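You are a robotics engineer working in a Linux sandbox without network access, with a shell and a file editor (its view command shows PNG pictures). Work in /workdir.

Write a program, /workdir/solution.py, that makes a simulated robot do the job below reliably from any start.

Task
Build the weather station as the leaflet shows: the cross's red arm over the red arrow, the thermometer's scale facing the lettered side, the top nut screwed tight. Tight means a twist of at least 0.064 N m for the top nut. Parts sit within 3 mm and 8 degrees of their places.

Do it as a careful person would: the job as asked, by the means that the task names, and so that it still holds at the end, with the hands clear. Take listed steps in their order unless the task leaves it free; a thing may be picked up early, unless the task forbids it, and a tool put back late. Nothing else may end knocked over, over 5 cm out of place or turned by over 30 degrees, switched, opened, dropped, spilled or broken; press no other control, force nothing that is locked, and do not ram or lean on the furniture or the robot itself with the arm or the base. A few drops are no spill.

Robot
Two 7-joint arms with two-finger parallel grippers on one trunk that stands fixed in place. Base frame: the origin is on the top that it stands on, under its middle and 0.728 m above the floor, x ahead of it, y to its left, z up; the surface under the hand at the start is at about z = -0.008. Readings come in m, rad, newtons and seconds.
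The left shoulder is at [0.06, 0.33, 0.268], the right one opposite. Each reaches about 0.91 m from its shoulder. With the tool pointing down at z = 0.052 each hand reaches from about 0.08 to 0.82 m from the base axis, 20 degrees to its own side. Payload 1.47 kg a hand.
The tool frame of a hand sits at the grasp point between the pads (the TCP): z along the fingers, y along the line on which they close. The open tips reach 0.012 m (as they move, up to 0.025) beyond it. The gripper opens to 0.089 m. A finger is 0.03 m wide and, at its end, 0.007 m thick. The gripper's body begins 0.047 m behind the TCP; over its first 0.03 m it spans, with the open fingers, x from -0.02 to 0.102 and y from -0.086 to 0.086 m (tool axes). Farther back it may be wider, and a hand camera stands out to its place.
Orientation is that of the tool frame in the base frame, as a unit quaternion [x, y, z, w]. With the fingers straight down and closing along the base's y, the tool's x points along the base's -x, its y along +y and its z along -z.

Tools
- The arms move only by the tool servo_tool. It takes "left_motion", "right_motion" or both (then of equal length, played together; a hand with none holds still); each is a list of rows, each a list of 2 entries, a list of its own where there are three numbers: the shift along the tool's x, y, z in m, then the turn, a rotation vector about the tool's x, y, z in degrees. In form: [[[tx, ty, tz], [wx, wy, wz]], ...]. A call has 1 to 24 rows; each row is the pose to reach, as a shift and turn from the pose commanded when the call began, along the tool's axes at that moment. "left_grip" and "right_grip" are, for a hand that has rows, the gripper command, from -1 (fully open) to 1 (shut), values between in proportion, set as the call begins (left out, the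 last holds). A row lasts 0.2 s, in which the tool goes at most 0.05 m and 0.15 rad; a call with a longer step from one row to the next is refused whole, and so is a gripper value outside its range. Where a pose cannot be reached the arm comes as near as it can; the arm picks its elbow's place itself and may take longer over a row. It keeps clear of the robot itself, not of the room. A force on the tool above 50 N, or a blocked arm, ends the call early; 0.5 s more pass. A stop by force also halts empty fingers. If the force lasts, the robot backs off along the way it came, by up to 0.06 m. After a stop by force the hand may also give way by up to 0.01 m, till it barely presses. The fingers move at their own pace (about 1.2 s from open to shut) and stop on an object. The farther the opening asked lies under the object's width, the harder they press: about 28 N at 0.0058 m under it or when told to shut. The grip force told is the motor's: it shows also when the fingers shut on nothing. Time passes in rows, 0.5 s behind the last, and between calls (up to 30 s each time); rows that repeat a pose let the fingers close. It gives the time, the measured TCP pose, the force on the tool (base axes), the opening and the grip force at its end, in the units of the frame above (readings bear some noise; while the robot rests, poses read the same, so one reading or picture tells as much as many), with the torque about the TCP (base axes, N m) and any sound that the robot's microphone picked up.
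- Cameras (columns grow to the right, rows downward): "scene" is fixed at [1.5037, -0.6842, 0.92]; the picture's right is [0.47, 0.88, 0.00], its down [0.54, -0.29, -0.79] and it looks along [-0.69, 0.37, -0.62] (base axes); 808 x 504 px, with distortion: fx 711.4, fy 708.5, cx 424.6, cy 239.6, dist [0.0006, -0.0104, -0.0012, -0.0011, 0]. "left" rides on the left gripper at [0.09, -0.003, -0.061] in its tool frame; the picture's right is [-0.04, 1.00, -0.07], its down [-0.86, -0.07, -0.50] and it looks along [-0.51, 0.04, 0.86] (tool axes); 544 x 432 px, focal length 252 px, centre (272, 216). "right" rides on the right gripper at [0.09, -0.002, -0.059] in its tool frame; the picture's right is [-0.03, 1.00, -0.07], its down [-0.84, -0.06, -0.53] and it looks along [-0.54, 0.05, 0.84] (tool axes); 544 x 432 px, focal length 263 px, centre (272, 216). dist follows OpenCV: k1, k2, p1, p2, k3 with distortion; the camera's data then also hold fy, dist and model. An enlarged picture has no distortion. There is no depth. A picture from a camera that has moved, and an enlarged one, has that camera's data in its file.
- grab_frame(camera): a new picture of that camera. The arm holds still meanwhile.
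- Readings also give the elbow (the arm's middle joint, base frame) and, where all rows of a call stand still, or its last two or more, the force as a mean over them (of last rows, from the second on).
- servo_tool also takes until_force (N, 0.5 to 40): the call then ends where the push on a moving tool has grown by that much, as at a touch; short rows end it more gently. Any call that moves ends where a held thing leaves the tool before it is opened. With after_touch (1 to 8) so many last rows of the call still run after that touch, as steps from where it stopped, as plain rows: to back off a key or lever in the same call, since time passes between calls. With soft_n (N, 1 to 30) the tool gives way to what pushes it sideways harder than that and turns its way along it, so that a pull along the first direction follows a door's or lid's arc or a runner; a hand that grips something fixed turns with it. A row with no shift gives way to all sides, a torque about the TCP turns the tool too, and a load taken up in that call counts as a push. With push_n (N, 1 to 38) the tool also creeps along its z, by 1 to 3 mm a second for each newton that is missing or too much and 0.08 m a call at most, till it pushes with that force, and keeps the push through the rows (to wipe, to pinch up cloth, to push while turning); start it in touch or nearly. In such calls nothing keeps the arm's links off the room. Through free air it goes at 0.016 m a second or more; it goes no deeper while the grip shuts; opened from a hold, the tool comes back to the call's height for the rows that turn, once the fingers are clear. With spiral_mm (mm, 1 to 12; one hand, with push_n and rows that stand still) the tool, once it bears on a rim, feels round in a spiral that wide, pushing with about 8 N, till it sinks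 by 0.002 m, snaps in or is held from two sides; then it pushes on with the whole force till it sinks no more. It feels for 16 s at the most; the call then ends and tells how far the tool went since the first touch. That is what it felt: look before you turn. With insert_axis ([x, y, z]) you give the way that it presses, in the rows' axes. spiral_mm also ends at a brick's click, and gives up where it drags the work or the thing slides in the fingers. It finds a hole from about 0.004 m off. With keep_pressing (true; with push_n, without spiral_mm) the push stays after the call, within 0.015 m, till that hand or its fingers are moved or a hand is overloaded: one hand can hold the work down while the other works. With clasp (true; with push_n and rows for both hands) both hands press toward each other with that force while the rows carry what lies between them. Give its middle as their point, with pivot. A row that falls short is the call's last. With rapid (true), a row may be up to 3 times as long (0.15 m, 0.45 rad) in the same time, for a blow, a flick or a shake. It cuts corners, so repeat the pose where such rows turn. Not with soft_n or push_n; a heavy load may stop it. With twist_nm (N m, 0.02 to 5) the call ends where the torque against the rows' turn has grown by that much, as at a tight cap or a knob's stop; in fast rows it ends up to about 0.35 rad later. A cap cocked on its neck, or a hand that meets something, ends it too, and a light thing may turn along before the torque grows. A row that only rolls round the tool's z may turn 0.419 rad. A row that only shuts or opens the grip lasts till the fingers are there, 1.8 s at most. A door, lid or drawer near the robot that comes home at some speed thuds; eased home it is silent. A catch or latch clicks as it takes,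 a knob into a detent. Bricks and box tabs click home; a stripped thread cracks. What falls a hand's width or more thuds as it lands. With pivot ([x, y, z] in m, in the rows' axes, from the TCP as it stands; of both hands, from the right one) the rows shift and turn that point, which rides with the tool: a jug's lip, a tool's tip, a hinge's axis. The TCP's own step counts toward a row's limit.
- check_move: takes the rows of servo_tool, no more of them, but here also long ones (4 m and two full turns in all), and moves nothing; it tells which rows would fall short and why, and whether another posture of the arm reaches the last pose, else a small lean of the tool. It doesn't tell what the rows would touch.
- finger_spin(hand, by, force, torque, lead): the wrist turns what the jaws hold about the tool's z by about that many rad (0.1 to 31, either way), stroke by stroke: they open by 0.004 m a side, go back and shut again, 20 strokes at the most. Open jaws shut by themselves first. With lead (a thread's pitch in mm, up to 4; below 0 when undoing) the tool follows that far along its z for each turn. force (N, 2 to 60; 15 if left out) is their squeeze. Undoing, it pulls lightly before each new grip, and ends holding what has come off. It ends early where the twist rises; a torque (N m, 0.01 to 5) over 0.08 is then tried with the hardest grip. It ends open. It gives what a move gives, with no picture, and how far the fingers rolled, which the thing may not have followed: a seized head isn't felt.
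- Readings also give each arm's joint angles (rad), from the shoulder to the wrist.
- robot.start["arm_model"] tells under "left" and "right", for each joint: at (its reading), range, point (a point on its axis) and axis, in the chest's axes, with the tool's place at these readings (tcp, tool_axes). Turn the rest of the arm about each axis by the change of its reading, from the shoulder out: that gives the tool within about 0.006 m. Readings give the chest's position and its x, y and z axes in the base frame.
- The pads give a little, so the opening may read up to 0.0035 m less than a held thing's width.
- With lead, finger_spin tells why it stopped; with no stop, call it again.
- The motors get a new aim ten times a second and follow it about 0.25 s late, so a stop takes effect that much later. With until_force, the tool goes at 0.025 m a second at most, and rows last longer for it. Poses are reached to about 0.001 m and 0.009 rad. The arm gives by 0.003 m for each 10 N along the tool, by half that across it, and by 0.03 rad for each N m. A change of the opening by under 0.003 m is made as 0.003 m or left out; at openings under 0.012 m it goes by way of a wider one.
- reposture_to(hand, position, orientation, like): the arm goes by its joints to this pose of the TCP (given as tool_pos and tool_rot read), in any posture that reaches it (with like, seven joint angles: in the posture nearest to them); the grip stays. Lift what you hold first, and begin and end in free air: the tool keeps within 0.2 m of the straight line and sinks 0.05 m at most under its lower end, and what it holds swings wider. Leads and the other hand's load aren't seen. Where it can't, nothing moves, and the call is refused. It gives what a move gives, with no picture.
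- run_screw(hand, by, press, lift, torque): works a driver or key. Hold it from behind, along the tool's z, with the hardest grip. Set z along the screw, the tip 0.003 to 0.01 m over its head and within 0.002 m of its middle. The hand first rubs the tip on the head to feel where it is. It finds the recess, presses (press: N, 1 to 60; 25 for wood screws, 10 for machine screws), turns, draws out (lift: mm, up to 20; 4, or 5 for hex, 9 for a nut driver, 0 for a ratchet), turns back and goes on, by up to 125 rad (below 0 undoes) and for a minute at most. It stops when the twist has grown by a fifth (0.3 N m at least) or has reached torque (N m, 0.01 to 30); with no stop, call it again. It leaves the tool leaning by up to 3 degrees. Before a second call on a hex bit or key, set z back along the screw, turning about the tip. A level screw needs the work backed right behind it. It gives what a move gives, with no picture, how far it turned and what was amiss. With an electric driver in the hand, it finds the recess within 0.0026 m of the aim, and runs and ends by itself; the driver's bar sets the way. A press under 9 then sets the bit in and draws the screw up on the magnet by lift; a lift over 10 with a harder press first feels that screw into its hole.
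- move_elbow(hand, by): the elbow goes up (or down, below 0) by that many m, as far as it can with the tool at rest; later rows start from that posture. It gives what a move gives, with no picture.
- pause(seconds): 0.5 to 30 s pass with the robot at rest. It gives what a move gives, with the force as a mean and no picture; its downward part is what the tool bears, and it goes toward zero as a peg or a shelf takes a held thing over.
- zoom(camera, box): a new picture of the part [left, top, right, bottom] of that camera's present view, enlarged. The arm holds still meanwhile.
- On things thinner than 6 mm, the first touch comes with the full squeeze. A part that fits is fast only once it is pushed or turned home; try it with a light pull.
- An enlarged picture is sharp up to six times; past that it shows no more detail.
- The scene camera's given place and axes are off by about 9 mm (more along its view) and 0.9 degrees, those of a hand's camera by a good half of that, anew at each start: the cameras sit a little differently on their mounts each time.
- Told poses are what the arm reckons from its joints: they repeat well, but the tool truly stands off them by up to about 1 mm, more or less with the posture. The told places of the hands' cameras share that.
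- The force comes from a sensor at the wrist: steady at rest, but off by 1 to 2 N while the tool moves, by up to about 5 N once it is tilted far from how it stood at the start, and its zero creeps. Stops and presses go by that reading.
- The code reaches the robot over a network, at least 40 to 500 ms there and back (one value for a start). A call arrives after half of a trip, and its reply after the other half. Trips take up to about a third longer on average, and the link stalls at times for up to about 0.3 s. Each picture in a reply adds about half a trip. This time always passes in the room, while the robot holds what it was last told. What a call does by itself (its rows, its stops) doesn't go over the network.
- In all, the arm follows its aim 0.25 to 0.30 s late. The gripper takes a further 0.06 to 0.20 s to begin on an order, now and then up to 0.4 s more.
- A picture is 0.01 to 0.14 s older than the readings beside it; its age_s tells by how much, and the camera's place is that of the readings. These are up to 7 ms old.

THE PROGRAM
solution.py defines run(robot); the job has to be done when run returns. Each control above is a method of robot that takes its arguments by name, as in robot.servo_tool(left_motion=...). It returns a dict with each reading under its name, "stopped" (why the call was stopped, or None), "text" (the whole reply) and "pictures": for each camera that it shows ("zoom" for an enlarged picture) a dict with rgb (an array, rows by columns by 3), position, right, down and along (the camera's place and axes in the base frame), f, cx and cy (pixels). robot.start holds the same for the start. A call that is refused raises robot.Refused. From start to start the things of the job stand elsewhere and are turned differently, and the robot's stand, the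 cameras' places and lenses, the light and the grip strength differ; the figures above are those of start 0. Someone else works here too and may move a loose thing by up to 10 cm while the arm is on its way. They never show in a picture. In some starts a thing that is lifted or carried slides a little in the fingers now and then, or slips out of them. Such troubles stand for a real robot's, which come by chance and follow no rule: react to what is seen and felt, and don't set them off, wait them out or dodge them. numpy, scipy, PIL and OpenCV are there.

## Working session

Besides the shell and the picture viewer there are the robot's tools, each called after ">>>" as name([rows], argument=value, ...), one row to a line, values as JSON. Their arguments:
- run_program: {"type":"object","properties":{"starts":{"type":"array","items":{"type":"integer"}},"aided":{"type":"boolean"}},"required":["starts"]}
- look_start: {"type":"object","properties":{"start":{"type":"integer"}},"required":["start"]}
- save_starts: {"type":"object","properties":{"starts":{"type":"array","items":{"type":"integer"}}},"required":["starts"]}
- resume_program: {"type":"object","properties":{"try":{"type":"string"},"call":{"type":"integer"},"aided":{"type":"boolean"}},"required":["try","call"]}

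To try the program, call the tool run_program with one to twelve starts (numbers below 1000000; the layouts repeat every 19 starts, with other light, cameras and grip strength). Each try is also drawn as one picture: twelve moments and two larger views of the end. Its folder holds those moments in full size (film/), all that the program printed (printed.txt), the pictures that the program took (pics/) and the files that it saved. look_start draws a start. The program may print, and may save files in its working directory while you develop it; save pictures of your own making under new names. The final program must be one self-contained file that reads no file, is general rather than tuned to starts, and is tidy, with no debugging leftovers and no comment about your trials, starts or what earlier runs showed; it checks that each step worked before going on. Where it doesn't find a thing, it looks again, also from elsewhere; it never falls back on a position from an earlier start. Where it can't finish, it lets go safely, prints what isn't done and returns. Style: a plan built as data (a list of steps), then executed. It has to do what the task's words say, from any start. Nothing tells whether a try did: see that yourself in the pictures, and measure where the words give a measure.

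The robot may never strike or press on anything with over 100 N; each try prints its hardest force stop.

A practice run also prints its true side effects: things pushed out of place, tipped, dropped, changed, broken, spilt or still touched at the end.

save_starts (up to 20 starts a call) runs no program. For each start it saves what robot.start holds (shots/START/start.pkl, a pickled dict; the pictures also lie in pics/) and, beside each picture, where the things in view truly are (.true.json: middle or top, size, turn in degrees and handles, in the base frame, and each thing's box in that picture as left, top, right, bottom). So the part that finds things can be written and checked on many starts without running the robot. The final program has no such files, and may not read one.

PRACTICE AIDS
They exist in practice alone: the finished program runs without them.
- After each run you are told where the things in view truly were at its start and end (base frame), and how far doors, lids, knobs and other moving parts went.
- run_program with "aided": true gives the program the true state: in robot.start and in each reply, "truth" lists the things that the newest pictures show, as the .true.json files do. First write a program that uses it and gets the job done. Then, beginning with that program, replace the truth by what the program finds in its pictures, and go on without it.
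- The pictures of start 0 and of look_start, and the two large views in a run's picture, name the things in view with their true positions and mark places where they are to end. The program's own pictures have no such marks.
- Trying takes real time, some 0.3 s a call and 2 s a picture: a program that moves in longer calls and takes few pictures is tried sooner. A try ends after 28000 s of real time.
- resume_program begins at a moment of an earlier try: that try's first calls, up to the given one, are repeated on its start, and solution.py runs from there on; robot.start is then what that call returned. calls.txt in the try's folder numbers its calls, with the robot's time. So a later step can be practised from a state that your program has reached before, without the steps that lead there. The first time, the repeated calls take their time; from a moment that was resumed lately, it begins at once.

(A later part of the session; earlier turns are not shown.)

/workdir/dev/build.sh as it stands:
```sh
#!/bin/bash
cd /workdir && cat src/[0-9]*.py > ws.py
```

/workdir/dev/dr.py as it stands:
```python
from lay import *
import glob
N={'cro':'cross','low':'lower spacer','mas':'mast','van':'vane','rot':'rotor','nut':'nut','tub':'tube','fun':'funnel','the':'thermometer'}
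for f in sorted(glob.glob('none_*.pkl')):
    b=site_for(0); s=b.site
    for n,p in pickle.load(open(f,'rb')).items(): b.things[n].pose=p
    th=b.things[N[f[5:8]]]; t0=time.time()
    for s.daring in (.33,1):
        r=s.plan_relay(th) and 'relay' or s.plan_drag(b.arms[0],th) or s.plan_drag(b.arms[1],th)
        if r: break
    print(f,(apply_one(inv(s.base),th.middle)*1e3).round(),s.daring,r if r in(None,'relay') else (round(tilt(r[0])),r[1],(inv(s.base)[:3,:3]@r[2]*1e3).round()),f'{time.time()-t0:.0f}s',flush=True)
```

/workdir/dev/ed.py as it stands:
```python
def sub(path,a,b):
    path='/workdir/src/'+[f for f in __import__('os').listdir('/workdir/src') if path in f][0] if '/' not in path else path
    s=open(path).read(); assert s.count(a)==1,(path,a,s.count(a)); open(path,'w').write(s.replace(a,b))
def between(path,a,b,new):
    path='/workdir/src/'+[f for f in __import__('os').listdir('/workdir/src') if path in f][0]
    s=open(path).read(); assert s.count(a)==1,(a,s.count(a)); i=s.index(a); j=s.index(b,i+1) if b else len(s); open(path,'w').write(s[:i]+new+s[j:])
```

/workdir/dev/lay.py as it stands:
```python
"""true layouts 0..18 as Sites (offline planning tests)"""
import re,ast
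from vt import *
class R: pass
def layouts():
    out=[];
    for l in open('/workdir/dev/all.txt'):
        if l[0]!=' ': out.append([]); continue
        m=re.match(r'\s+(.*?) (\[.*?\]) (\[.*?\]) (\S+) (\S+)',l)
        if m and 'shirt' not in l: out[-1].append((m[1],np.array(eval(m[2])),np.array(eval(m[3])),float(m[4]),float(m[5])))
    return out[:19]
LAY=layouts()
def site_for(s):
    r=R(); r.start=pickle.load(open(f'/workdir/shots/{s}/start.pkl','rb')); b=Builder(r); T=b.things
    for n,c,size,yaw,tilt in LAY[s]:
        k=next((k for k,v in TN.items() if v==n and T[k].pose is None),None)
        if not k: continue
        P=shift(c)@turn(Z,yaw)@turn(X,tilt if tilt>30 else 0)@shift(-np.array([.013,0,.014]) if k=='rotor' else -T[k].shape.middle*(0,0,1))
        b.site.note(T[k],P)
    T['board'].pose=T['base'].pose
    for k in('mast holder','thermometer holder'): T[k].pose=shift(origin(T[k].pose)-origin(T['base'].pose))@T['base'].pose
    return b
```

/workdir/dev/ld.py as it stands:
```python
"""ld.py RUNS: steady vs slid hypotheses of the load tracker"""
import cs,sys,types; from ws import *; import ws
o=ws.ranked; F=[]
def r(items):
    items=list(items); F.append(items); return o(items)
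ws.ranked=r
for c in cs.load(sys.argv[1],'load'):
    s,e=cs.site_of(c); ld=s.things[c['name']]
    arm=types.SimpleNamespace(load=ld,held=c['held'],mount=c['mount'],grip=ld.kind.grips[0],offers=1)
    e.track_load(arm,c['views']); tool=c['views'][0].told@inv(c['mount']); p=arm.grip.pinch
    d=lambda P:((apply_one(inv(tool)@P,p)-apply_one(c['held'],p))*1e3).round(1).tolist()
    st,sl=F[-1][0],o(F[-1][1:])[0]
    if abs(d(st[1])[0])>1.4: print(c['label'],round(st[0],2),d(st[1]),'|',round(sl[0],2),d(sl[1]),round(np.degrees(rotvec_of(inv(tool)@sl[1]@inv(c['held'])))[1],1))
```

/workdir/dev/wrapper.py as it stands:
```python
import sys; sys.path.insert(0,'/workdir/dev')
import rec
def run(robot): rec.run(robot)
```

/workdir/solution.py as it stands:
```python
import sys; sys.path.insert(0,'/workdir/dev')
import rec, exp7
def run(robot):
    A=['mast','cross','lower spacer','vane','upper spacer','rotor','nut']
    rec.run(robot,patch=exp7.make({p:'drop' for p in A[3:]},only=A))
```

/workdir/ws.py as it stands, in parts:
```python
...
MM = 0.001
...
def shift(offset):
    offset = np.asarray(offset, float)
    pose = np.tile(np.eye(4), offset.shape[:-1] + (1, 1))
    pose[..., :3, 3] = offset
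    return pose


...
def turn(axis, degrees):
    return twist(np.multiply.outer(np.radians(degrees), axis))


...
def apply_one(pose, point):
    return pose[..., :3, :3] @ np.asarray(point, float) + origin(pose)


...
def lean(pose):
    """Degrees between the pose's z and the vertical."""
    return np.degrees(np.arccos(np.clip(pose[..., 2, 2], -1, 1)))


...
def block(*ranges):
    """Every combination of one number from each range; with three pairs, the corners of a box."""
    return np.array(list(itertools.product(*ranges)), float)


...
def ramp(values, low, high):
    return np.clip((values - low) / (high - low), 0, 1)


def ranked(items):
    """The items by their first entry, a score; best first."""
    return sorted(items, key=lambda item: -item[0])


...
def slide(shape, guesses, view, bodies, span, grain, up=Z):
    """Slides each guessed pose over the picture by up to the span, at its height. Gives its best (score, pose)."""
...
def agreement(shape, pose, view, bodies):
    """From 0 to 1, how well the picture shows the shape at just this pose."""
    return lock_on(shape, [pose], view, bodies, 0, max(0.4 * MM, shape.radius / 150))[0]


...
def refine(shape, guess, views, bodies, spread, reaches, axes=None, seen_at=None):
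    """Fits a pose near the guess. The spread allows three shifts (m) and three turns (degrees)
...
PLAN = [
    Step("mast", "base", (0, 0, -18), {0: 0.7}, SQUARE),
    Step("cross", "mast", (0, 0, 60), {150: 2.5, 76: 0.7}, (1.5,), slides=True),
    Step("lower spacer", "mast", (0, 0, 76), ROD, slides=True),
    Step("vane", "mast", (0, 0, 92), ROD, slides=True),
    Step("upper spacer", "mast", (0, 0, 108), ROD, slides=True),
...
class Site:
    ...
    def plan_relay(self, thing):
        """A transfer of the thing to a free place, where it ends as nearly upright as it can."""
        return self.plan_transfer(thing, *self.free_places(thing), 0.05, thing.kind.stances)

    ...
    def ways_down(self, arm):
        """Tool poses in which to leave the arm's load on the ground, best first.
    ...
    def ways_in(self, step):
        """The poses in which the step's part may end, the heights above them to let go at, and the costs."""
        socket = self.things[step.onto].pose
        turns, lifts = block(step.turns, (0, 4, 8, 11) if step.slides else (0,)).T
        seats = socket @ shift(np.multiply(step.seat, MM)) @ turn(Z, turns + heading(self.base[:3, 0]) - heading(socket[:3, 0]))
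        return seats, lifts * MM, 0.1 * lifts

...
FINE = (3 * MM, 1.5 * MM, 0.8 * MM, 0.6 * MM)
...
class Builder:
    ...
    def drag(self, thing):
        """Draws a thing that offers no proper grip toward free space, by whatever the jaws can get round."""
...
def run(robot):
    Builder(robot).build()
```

```bash
cd /workdir && cat > /tmp/e.py <<'E'
from ed import *
between('eyes','        found = [(agreement(shape, steady, view, []), steady)]','    def track_base','''        drops, swings = block(np.arange(-24, 7, 3) * MM, range(-20, 21, 4)).T
        guesses = shift(np.outer(drops, up)) @ axes @ turn(Y, swings) @ inv(axes) @ guess
        slid = [refine(shape, pose, views, [], (0.002, 0.001, 0.002, 0.1, 2, roll), FINE, axes)
                for _, pose in ranked(slide(shape, guesses, view, [], 0.015, 0.6 * MM, up))[:3]]
        found = []
        for pose in (steady, *slid):
            sideways = abs(apply_one(inv(axes) @ pose, pinch)[0])
            doubt = 0.04 * (pose is not steady) + 0.12 * ramp(sideways, MM, 5 * MM)
            found.append((agreement(shape, pose, view, []) - doubt, pose))
        score, pose = ranked(found)[0]
        return score, inv(tool) @ pose

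''')
E
dev/py /tmp/e.py && bash dev/build.sh; OMP_NUM_THREADS=1 dev/py so.py '025*,029*,031*' ''; cat > /tmp/p.py <<'E'
from lay import *
import cProfile,pstats
b=site_for(5); s=b.site
for a in b.arms: a.board=1
for p in PLAN[:6]: t=b.things[p.part]; t.pose=s.ways_in(p)[0][0]; t.fitted=True
th=b.things['nut']; th.pose=th.pose@shift(.016*Z)@turn(X,180)
def f():
    for i in range(3):
        t0=time.time(); pl=s.plan_relay(th); a,gr,g,op,c=pl.__dict__.values(); t1=time.time()
        a.load,a.grip,a.held=th,gr,inv(g); th.pose=shift(.3*Z)@th.pose; th.pose=s.ways_down(a)[0]@a.held; a.load=None
        print(th.kind.grips.index(gr),c,lean(th.pose),t1-t0,time.time()-t1)
        if lean(th.pose)<70: break
cProfile.run('f()','/tmp/prof'); pstats.Stats('/tmp/prof').sort_stats('cumtime').print_stats(16)
E
OMP_NUM_THREADS=1 dev/py /tmp/p.py | cut -c1-130 | grep -v '^$'
```

```text
025s209 834 socket mast rotor [[-9.9, -9.6], [-9.9, -9.6]]
025s209 885 socket mast rotor [[-1.9, -2.6], [-12.9, -9.4]]
029s402 429 socket tube funnel [[1.9, 3.6], [0.3, 0.6]]
029s402 479 socket tube funnel [[2.0, 3.3], [1.9, 0.5]]
031s13 548 socket mast nut [[-0.7, 0.0], [2.5, -0.1]]
mast 7 [0.46 0.59] mean [-0.24 -0.08]
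cross 7 [0.35 0.38] mean [-0.03 -0.04]
spacer 14 [0.86 0.86] mean [-0.41  0.1 ]
vane 7 [1.03 0.93] mean [-0.05 -0.15]
rotor 10 [4.52 6.71] mean [-2.83 -2.04]
nut 7 [0.58 1.05] mean [ 0.37 -0.1 ]
tube 8 [0.56 0.57] mean [-0.26 -0.13]
funnel 10 [2.08 1.18] mean [0.51 0.05]
thermometer 6 [0.84 0.79] mean [ 0.48 -0.13]
1 60.22956189192872 100.0 8.52558445930481 5.02009916305542
0 18.313066616606484 29.99999999999998 0.9267165660858154 0.09783649444580078
Mon Jan  4 20:03:23 2027    /tmp/prof
         5550381 function calls in 14.570 seconds
   Ordered by: cumulative time
   List reduced from 253 to 16 due to restriction <16>
   ncalls  tottime  percall  cumtime  percall filename:lineno(function)
        1    0.000    0.000   14.570   14.570 {built-in method builtins.exec}
        1    0.000    0.000   14.570   14.570 <string>:1(<module>)
        1    0.000    0.000   14.570   14.570 /tmp/p.py:7(f)
        6    0.001    0.000   14.402    2.400 /workdir/ws.py:1279(plan_relay)
        6    0.027    0.005   14.375    2.396 /workdir/ws.py:1243(plan_transfer)
      218    0.022    0.000   11.487    0.053 /workdir/ws.py:1210(effort)
      446    0.016    0.000   11.438    0.026 /workdir/ws.py:1200(room)
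      170    0.009    0.000    9.073    0.053 /workdir/ws.py:1222(pick_effort)
      390    2.013    0.005    5.761    0.015 /workdir/ws.py:634(box_gaps)
        2    0.000    0.000    5.118    2.559 /workdir/ws.py:1319(ways_down)
      446    0.039    0.000    4.661    0.010 /workdir/ws.py:739(postures)
      386    0.007    0.000    4.482    0.012 /workdir/ws.py:1194(gap)
     5352    0.272    0.000    4.293    0.001 /workdir/ws.py:731(nearer)
   164827    4.226    0.000    4.226    0.000 {method 'reduce' of 'numpy.ufunc' objects}
       48    0.001    0.000    2.698    0.056 /workdir/ws.py:1232(put_effort)
     6570    0.613    0.000    2.571    0.000 /workdir/ws.py:721(chain)
```

```bash
cd /workdir && cp -r src src_bak_0106 && cp dev/wrapper.py solution.py && cat dev/tr.sh
```

```text
#!/bin/bash
# tr.sh 'RUNGLOB' [n]: troubles with context
for d in /workdir/runs/$1; do echo "## $(basename $d)"; grep -v "swivel" $d/out.txt | grep -B${2:-2} --no-group-separator -E "Trouble|Traceback" | grep -v "=== step" | sed -e "s/servo_tool //; s/ t[0-9]* c[0-9]*\]/]/" | cut -c1-${3:-170}; done
```

>>> run_program(starts=[99,108,102,106,403,405,406,409], aided=true)

```text
start 99: the program ran to its end; ended at 1153 s after 424 calls; force stops 0; side effects: none; picture: runs/032_start99/film.png
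truly, at the start (base frame, m): mast middle [0.536, -0.214, 0.082], turned -38.0 degrees; direction cross middle [0.631, -0.317, 0.011], turned 100.0 degrees; spacer middle [0.541, 0.098, 0.011], turned 59.0 degrees; wind vane middle [0.765, -0.207, 0.016], turned -125.0 degrees; spacer middle [0.267, -0.05, 0.011], turned 165.0 degrees; wind cup rotor middle [0.281, 0.193, 0.017], turned 147.0 degrees; rain tube middle [0.074, 0.238, 0.032], turned -46.0 degrees; rain funnel middle [0.391, 0.147, 0.019], turned -80.0 degrees; thermometer middle [0.226, 0.03, 0.052], turned -38.0 degrees; top nut middle [0.16, 0.174, 0.011], turned 106.0 degrees; leaflet middle [0.246, -0.281, 0.127], turned 134.0 degrees; weather station base middle [0.435, -0.02, 0.017], turned 142.0 degrees; grey work board middle [0.447, -0.004, 0.009], turned 142.0 degrees
truly, at the end (base frame, m): mast middle [0.435, -0.02, 0.088], turned -39.0 degrees; direction cross middle [0.435, -0.02, 0.081], turned 143.0 degrees; spacer middle [0.435, -0.02, 0.097], turned 35.0 degrees; wind vane middle [0.434, -0.02, 0.118], turned -98.0 degrees; spacer middle [0.435, -0.02, 0.129], turned 161.0 degrees; wind cup rotor middle [0.426, -0.008, 0.151], turned 128.0 degrees; rain tube middle [0.518, -0.085, 0.051], turned -84.0 degrees; rain funnel middle [0.518, -0.085, 0.094], turned -52.0 degrees; thermometer middle [0.352, 0.045, 0.058], turned 141.0 degrees; top nut middle [0.435, -0.02, 0.162], turned 66.0 degrees; leaflet middle [0.246, -0.281, 0.127], turned 134.0 degrees
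10 placed; 1 troubles; The weather station is built.

start 108: the program ran to its end; ended at 865 s after 353 calls; force stops 0; side effects: none; picture: runs/032_start108/film.png
truly, at the start (base frame, m): mast middle [0.432, -0.215, 0.086], turned -87.0 degrees; direction cross middle [0.545, -0.352, 0.015], turned -87.0 degrees; spacer middle [0.661, -0.169, 0.015], turned 125.0 degrees; wind vane middle [0.694, -0.254, 0.02], turned -10.0 degrees; spacer middle [0.375, 0.348, 0.015], turned 120.0 degrees; wind cup rotor middle [0.532, 0.413, 0.016], turned -63.0 degrees; rain tube middle [0.384, 0.289, 0.045], turned -173.0 degrees; rain funnel middle [0.638, 0.213, 0.023], turned 104.0 degrees; thermometer middle [0.411, 0.179, 0.056], turned -87.0 degrees; top nut middle [0.538, 0.224, 0.015], turned -28.0 degrees; leaflet middle [0.202, -0.001, 0.131], turned 104.0 degrees; weather station base middle [0.511, -0.011, 0.021], turned 93.0 degrees; grey work board middle [0.531, -0.01, 0.013], turned 93.0 degrees
truly, at the end (base frame, m): mast middle [0.511, -0.011, 0.092], turned -90.0 degrees; direction cross middle [0.512, -0.011, 0.085], turned 90.0 degrees; spacer middle [0.512, -0.01, 0.133], turned 137.0 degrees; wind vane middle [0.512, -0.01, 0.122], turned 13.0 degrees; spacer middle [0.511, -0.01, 0.101], turned 58.0 degrees; wind cup rotor middle [0.504, -0.022, 0.155], turned -123.0 degrees; rain tube middle [0.518, -0.115, 0.055], turned -128.0 degrees; rain funnel middle [0.518, -0.115, 0.098], turned 66.0 degrees; thermometer middle [0.506, 0.094, 0.062], turned 93.0 degrees; top nut middle [0.511, -0.011, 0.166], turned -61.0 degrees; orange t-shirt middle [0.267, 0.568, 0.009], its own corners (two of the hem, then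 the upper outer ends) [[0.234, 0.676, 0.012], [0.309, 0.679, 0.006], [0.332, 0.602, 0.007], [0.202, 0.594, 0.009]], the middle of its top edge [0.257, 0.679, 0.007], 28% lying open
10 placed; 1 troubles; The weather station is built.

start 102: the program ran to its end; ended at 786 s after 320 calls; force stops 0; side effects: none; picture: runs/032_start102/film.png
truly, at the start (base frame, m): mast middle [0.388, -0.18, 0.087], turned 170.0 degrees; direction cross middle [0.449, -0.312, 0.016], turned 111.0 degrees; spacer middle [0.566, 0.011, 0.016], turned 162.0 degrees; wind vane middle [0.593, -0.371, 0.021], turned 178.0 degrees; spacer middle [0.367, 0.315, 0.007], turned 33.0 degrees; wind cup rotor middle [0.605, 0.378, 0.022], turned 117.0 degrees; rain tube middle [0.393, 0.125, 0.045], turned -154.0 degrees; rain funnel middle [0.452, 0.395, 0.023], turned 176.0 degrees; thermometer middle [0.429, 0.213, 0.057], turned -96.0 degrees; top nut middle [0.314, 0.304, 0.007], turned -32.0 degrees; leaflet middle [0.216, -0.012, 0.131], turned 85.0 degrees; weather station base middle [0.499, 0.009, 0.022], turned 84.0 degrees; grey work board middle [0.518, 0.007, 0.013], turned 84.0 degrees
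truly, at the end (base frame, m): mast middle [0.498, 0.008, 0.093], turned 169.0 degrees; direction cross middle [0.498, 0.009, 0.086], turned 80.0 degrees; spacer middle [0.499, 0.008, 0.134], turned 148.0 degrees; wind vane middle [0.498, 0.008, 0.123], turned -145.0 degrees; spacer middle [0.498, 0.008, 0.102], turned -5.0 degrees; wind cup rotor middle [0.501, 0.022, 0.155], turned 78.0 degrees; rain tube middle [0.485, -0.096, 0.055], turned -177.0 degrees; rain funnel middle [0.485, -0.096, 0.098], turned 124.0 degrees; thermometer middle [0.513, 0.112, 0.063], turned 83.0 degrees; top nut middle [0.498, 0.008, 0.167], turned -71.0 degrees; orange t-shirt middle [0.348, 0.62, 0.01], its own corners (two of the hem, then the upper outer ends) [[0.332, 0.732, 0.012], [0.407, 0.723, 0.006], [0.417, 0.642, 0.008], [0.288, 0.655, 0.01]], the middle of its top edge [0.355, 0.731, 0.008], 28% lying open
10 placed; 2 troubles; The weather station is built.

start 106: the program ran to its end; ended at 1439 s after 589 calls; force stops 0; side effects: none; picture: runs/032_start106/film.png
truly, at the start (base frame, m): mast middle [0.289, -0.059, 0.079], turned -125.0 degrees; direction cross middle [0.221, -0.188, 0.008], turned 102.0 degrees; spacer middle [0.467, -0.22, 0.008], turned -46.0 degrees; wind vane middle [0.377, -0.286, 0.013], turned -106.0 degrees; spacer middle [0.538, 0.356, -0.001], turned -62.0 degrees; wind cup rotor middle [0.646, 0.017, 0.013], turned 145.0 degrees; rain tube middle [0.776, 0.237, 0.037], turned -73.0 degrees; rain funnel middle [0.652, 0.487, 0.006], turned -57.0 degrees; thermometer middle [0.554, 0.234, 0.049], turned -132.0 degrees; top nut middle [0.5, 0.212, 0.008], turned 18.0 degrees; leaflet middle [0.248,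 0.239, 0.123], turned 65.0 degrees; weather station base middle [0.49, 0.029, 0.014], turned 48.0 degrees; grey work board middle [0.504, 0.015, 0.005], turned 48.0 degrees
truly, at the end (base frame, m): mast middle [0.49, 0.029, 0.085], turned -135.0 degrees; direction cross middle [0.49, 0.029, 0.078], turned 45.0 degrees; spacer middle [0.49, 0.028, 0.093], turned -37.0 degrees; wind vane middle [0.49, 0.028, 0.114], turned -75.0 degrees; spacer middle [0.49, 0.028, 0.125], turned -101.0 degrees; wind cup rotor middle [0.48, 0.039, 0.147], turned 134.0 degrees; rain tube middle [0.42, -0.049, 0.047], turned -106.0 degrees; rain funnel middle [0.42, -0.049, 0.09], turned -129.0 degrees; thermometer middle [0.56, 0.106, 0.055], turned 48.0 degrees; top nut middle [0.49, 0.029, 0.159], turned 29.0 degrees; toy crane jib middle [0.017, 0.535, 0.135], turned to 0.0 degrees (shut 0.0, open 90.0); leaflet middle [0.248, 0.239, 0.123], turned 65.0 degrees; toy crane crank middle [-0.018, 0.555, 0.169], turned to -0.0 degrees (shut 0.0, open 720.0)
truly, parts that move: toy crane jib turns from 0 (shut) to 90 (open) degrees: 0 at the start, 0 to 0 on the way, 0 at the end; toy crane crank turns from 0 (shut) to 720 (open) degrees: -0 at the start, -0 to -0 on the way, -0 at the end
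10 placed; 2 troubles; The weather station is built.

start 403: the program ran to its end; ended at 927 s after 395 calls; force stops 0; side effects: none; picture: runs/032_start403/film.png
truly, at the start (base frame, m): mast middle [0.536, -0.214, 0.082], turned -38.0 degrees; direction cross middle [0.631, -0.317, 0.011], turned 100.0 degrees; spacer middle [0.541, 0.098, 0.011], turned 59.0 degrees; wind vane middle [0.765, -0.207, 0.016], turned -125.0 degrees; spacer middle [0.267, -0.05, 0.011], turned 165.0 degrees; wind cup rotor middle [0.281, 0.193, 0.017], turned 147.0 degrees; rain tube middle [0.074, 0.238, 0.032], turned -46.0 degrees; rain funnel middle [0.391, 0.147, 0.019], turned -80.0 degrees; thermometer middle [0.226, 0.03, 0.052], turned -38.0 degrees; top nut middle [0.16, 0.174, 0.011], turned 106.0 degrees; leaflet middle [0.246, -0.281, 0.127], turned 134.0 degrees; weather station base middle [0.435, -0.02, 0.017], turned 142.0 degrees; grey work board middle [0.447, -0.004, 0.009], turned 142.0 degrees
truly, at the end (base frame, m): mast middle [0.435, -0.02, 0.088], turned -40.0 degrees; direction cross middle [0.435, -0.02, 0.081], turned 141.0 degrees; spacer middle [0.435, -0.02, 0.097], turned 37.0 degrees; wind vane middle [0.435, -0.02, 0.118], turned -128.0 degrees; spacer middle [0.435, -0.019, 0.129], turned 140.0 degrees; wind cup rotor middle [0.427, -0.008, 0.151], turned 127.0 degrees; rain tube middle [0.518, -0.085, 0.051], turned -85.0 degrees; rain funnel middle [0.518, -0.084, 0.094], turned -103.0 degrees; thermometer middle [0.352, 0.045, 0.058], turned 141.0 degrees; top nut middle [0.435, -0.02, 0.162], turned 65.0 degrees; leaflet middle [0.246, -0.281, 0.127], turned 134.0 degrees
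10 placed; 0 troubles; The weather station is built.

start 405: the program ran to its end; ended at 904 s after 373 calls; force stops 0; side effects: none; picture: runs/032_start405/film.png
truly, at the start (base frame, m): mast middle [0.346, -0.197, 0.086], turned 173.0 degrees; direction cross middle [0.363, -0.377, 0.015], turned 141.0 degrees; spacer middle [0.602, -0.18, 0.015], turned -40.0 degrees; wind vane middle [0.495, -0.409, 0.02], turned 168.0 degrees; spacer middle [0.475, 0.175, 0.015], turned 22.0 degrees; wind cup rotor middle [0.621, 0.134, 0.021], turned -50.0 degrees; rain tube middle [0.446, 0.3, 0.044], turned -52.0 degrees; rain funnel middle [0.586, 0.417, 0.013], turned 172.0 degrees; thermometer middle [0.443, 0.186, 0.056], turned -104.0 degrees; top nut middle [0.686, 0.222, 0.015], turned -160.0 degrees; leaflet middle [0.181, 0.038, 0.13], turned 73.0 degrees; weather station base middle [0.482, -0.025, 0.021], turned 76.0 degrees; grey work board middle [0.502, -0.03, 0.012], turned 76.0 degrees
truly, at the end (base frame, m): mast middle [0.482, -0.025, 0.092], turned 162.0 degrees; direction cross middle [0.482, -0.025, 0.085], turned 72.0 degrees; spacer middle [0.482, -0.026, 0.101], turned -28.0 degrees; wind vane middle [0.482, -0.026, 0.121], turned -154.0 degrees; spacer middle [0.482, -0.026, 0.132], turned -2.0 degrees; wind cup rotor middle [0.484, -0.04, 0.154], turned -79.0 degrees; rain tube middle [0.456, -0.127, 0.054], turned 91.0 degrees; rain funnel middle [0.456, -0.127, 0.097], turned 113.0 degrees; thermometer middle [0.509, 0.076, 0.062], turned 75.0 degrees; top nut middle [0.482, -0.025, 0.166], turned 170.0 degrees; orange t-shirt middle [0.422, 0.6, 0.008], its own corners (two of the hem, then the upper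 outer ends) [[0.422, 0.713, 0.011], [0.495, 0.694, 0.005], [0.494, 0.613, 0.007], [0.368, 0.644, 0.008]], the middle of its top edge [0.445, 0.709, 0.007], 28% lying open
10 placed; 1 troubles; The weather station is built.

start 406: the program ran to its end; ended at 1046 s after 399 calls; force stops 0; side effects: none; picture: runs/032_start406/film.png
truly, at the start (base frame, m): mast middle [0.388, -0.18, 0.087], turned 170.0 degrees; direction cross middle [0.449, -0.312, 0.016], turned 111.0 degrees; spacer middle [0.566, 0.011, 0.016], turned 162.0 degrees; wind vane middle [0.593, -0.371, 0.021], turned 178.0 degrees; spacer middle [0.367, 0.315, 0.007], turned 33.0 degrees; wind cup rotor middle [0.605, 0.378, 0.022], turned 117.0 degrees; rain tube middle [0.393, 0.125, 0.045], turned -154.0 degrees; rain funnel middle [0.452, 0.395, 0.023], turned 176.0 degrees; thermometer middle [0.429, 0.213, 0.057], turned -96.0 degrees; top nut middle [0.314, 0.304, 0.007], turned -32.0 degrees; leaflet middle [0.216, -0.012, 0.131], turned 85.0 degrees; weather station base middle [0.499, 0.009, 0.022], turned 84.0 degrees; grey work board middle [0.518, 0.007, 0.013], turned 84.0 degrees
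truly, at the end (base frame, m): mast middle [0.498, 0.009, 0.093], turned 172.0 degrees; direction cross middle [0.498, 0.009, 0.086], turned 81.0 degrees; spacer middle [0.499, 0.009, 0.134], turned 150.0 degrees; wind vane middle [0.498, 0.009, 0.123], turned -138.0 degrees; spacer middle [0.499, 0.01, 0.102], turned -3.0 degrees; wind cup rotor middle [0.501, 0.023, 0.155], turned 81.0 degrees; rain tube middle [0.488, -0.096, 0.055], turned -144.0 degrees; rain funnel middle [0.488, -0.096, 0.098], turned 133.0 degrees; thermometer middle [0.509, 0.114, 0.063], turned 84.0 degrees; top nut middle [0.498, 0.009, 0.167], turned -69.0 degrees; orange t-shirt middle [0.348, 0.62, 0.01], its own corners (two of the hem, then the upper outer ends) [[0.332, 0.732, 0.012], [0.407, 0.723, 0.006], [0.417, 0.642, 0.008], [0.288, 0.655, 0.01]], the middle of its top edge [0.355, 0.731, 0.008], 28% lying open
10 placed; 2 troubles; The weather station is built.

start 409: the program ran to its end; ended at 990 s after 402 calls; force stops 0; side effects: none; picture: runs/032_start409/film.png
truly, at the start (base frame, m): mast middle [0.52, -0.53, 0.079], turned 105.0 degrees; direction cross middle [0.6, -0.686, 0.008], turned 12.0 degrees; spacer middle [0.721, -0.247, 0.008], turned 0.0 degrees; wind vane middle [0.766, -0.589, 0.013], turned 123.0 degrees; spacer middle [0.689, -0.056, 0.008], turned 52.0 degrees; wind cup rotor middle [0.591, 0.102, 0.014], turned 104.0 degrees; rain tube middle [0.41, 0.002, 0.037], turned -71.0 degrees; rain funnel middle [0.449, 0.122, 0.006], turned 47.0 degrees; thermometer middle [0.452, -0.14, 0.049], turned -80.0 degrees; top nut middle [0.418, -0.166, 0.008], turned 128.0 degrees; leaflet middle [0.291, -0.387, 0.124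], turned 108.0 degrees; weather station base middle [0.574, -0.317, 0.014], turned 100.0 degrees; grey work board middle [0.594, -0.314, 0.005], turned 100.0 degrees; orange t-shirt middle [0.263, 0.229, 0.002], its own corners (two of the hem, then the upper outer ends) [[0.217, 0.332, 0.004], [0.291, 0.344, -0.001], [0.323, 0.27, 0.0], [0.195, 0.247, 0.002]], the middle of its top edge [0.239, 0.338, 0.0], 28% lying open
truly, at the end (base frame, m): mast middle [0.574, -0.317, 0.085], turned 96.0 degrees; direction cross middle [0.574, -0.317, 0.078], turned 97.0 degrees; spacer middle [0.574, -0.317, 0.094], turned -8.0 degrees; wind vane middle [0.574, -0.316, 0.115], turned 97.0 degrees; spacer middle [0.574, -0.317, 0.126], turned 30.0 degrees; wind cup rotor middle [0.58, -0.303, 0.148], turned 67.0 degrees; rain tube middle [0.593, -0.421, 0.047], turned 65.0 degrees; rain funnel middle [0.593, -0.421, 0.09], turned -19.0 degrees; thermometer middle [0.556, -0.214, 0.055], turned 100.0 degrees; top nut middle [0.574, -0.317, 0.159], turned -85.0 degrees; leaflet middle [0.291, -0.387, 0.124], turned 108.0 degrees
10 placed; 1 troubles; The weather station is built.
```

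```bash
cd /workdir && ls && wc -l src/*.py ws.py && bash dev/tr.sh '032_*' 2>&1 | cut -c1-220 | head -60
```

```text
__pycache__
dev
pics
runs
shots
solution.py
src
src_bak_0104
src_bak_0105
src_bak_0106
start0
ws.py
    14 src/00_head.py
   101 src/10_geometry.py
   169 src/20_shapes.py
   294 src/30_vision.py
   301 src/40_arm.py
   206 src/50_plan.py
   428 src/60_site.py
   211 src/70_eyes.py
   454 src/80_builder.py
  2178 ws.py
  4356 total
## 032_start102
[ 101] track nut 0.97 (3.3 -2.2 -0.1) (-0.0 -0.1 -3.6) ERR(-1.1 0.3 -0.7) yaw-0 tilt0/0
[ 102] track lower spacer 0.98 (3.3 -2.3 -0.0) (0.0 0.0 -0.0) ERR(-0.5 0.2 -0.7) yaw-0 tilt0/0
Trouble: the lower spacer has to be taken another way
[ 160] track upper spacer 0.96 (-0.6 -3.3 0.2) (0.0 0.0 -0.0) ERR(-0.5 0.1 -0.4) yaw-0 tilt0/0
[ 162] track upper spacer 0.96 (0.4 0.1 0.5) (0.0 0.0 -0.0) ERR(-0.1 0.2 0.1) yaw-0 tilt0/0
Trouble: there is no clear way for the left arm
## 032_start106
[ 235] track cross 0.96 (-0.5 3.8 0.2) (0.1 -0.0 -0.1) ERR(-0.7 0.3 -1.6) yaw1 tilt0/0
[ 237] track cross 0.43 (5.2 -3.7 -0.2) (-0.1 0.0 7.5) ERR(-10.4 2.6 -1.8) yaw8 tilt0/0
Trouble: the cross was not where it had been
[ 343] plan upper spacer None
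[ 348] track upper spacer 0.54 (-9.5 -8.0 5.3) (10.5 -9.7 5.6) ERR(63.2 122.1 -86.8) yaw0 tilt90/0
Trouble: the upper spacer was not where it had been
## 032_start108
[ 283] letgo funnel l0 t0 ERR(-1.8 0.1 -1.8) yaw-0 tilt0/0
[ 285] seated funnel 0.87 (0.2 -0.0 -0.0) (-0.1 -0.6 0.0) ERR(-1.1 0.1 -1.4) yaw-0 tilt1/0
Trouble: the funnel does not seem to sit in its place
## 032_start403
## 032_start405
[ 255] track tube 0.91 (-0.0 -0.3 0.0) (0.1 0.1 0.0) ERR(0.5 -0.9 0.5) yaw-0 tilt0/0
[ 257] track tube 0.12 (3.8 -5.0 -0.3) (-0.1 -0.1 0.0) ERR(-63.8 47.2 0.3) yaw0 tilt0/0
Trouble: the tube was not where it had been
## 032_start406
[ 203] track upper spacer 0.96 (-0.2 0.0 0.2) (0.0 0.0 -0.0) ERR(-0.5 -0.1 -0.7) yaw-0 tilt0/0
[ 205] track upper spacer 0.96 (0.5 0.1 0.7) (-0.0 0.0 0.0) ERR(-0.0 -0.1 0.0) yaw-0 tilt0/0
Trouble: there is no clear way for the left arm
[ 311] track funnel 0.98 (0.4 0.2 -0.7) (-0.4 0.2 -0.0) ERR(-0.2 1.2 -1.2) yaw-0 tilt0/0
[ 313] track funnel 0.00 (3.8 -4.6 0.7) (0.3 -0.0 -0.0) ERR(23.5 81.6 -0.4) yaw-0 tilt0/0
Trouble: the funnel was not where it had been
## 032_start409
[ 386] letgo thermometer l0 t0 ERR(0.0 -0.5 -1.1) yaw-0 tilt0/0
[ 388] seated thermometer 0.96 (-1.3 1.2 0.0) (0.9 0.5 0.5) ERR(-1.1 1.1 -0.5) yaw0 tilt1/0
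Trouble: the thermometer does not seem to sit in its place
## 032_start99
[ 134] letgo lower spacer l0 t0 ERR(-0.3 -0.3 2.2) yaw-0 tilt0/0
[ 136] seated lower spacer 0.91 (-0.1 -0.3 -0.0) (-0.3 0.1 -0.0) ERR(-0.4 -0.4 1.8) yaw0 tilt0/0
Trouble: the lower spacer does not seem to sit in its place
```

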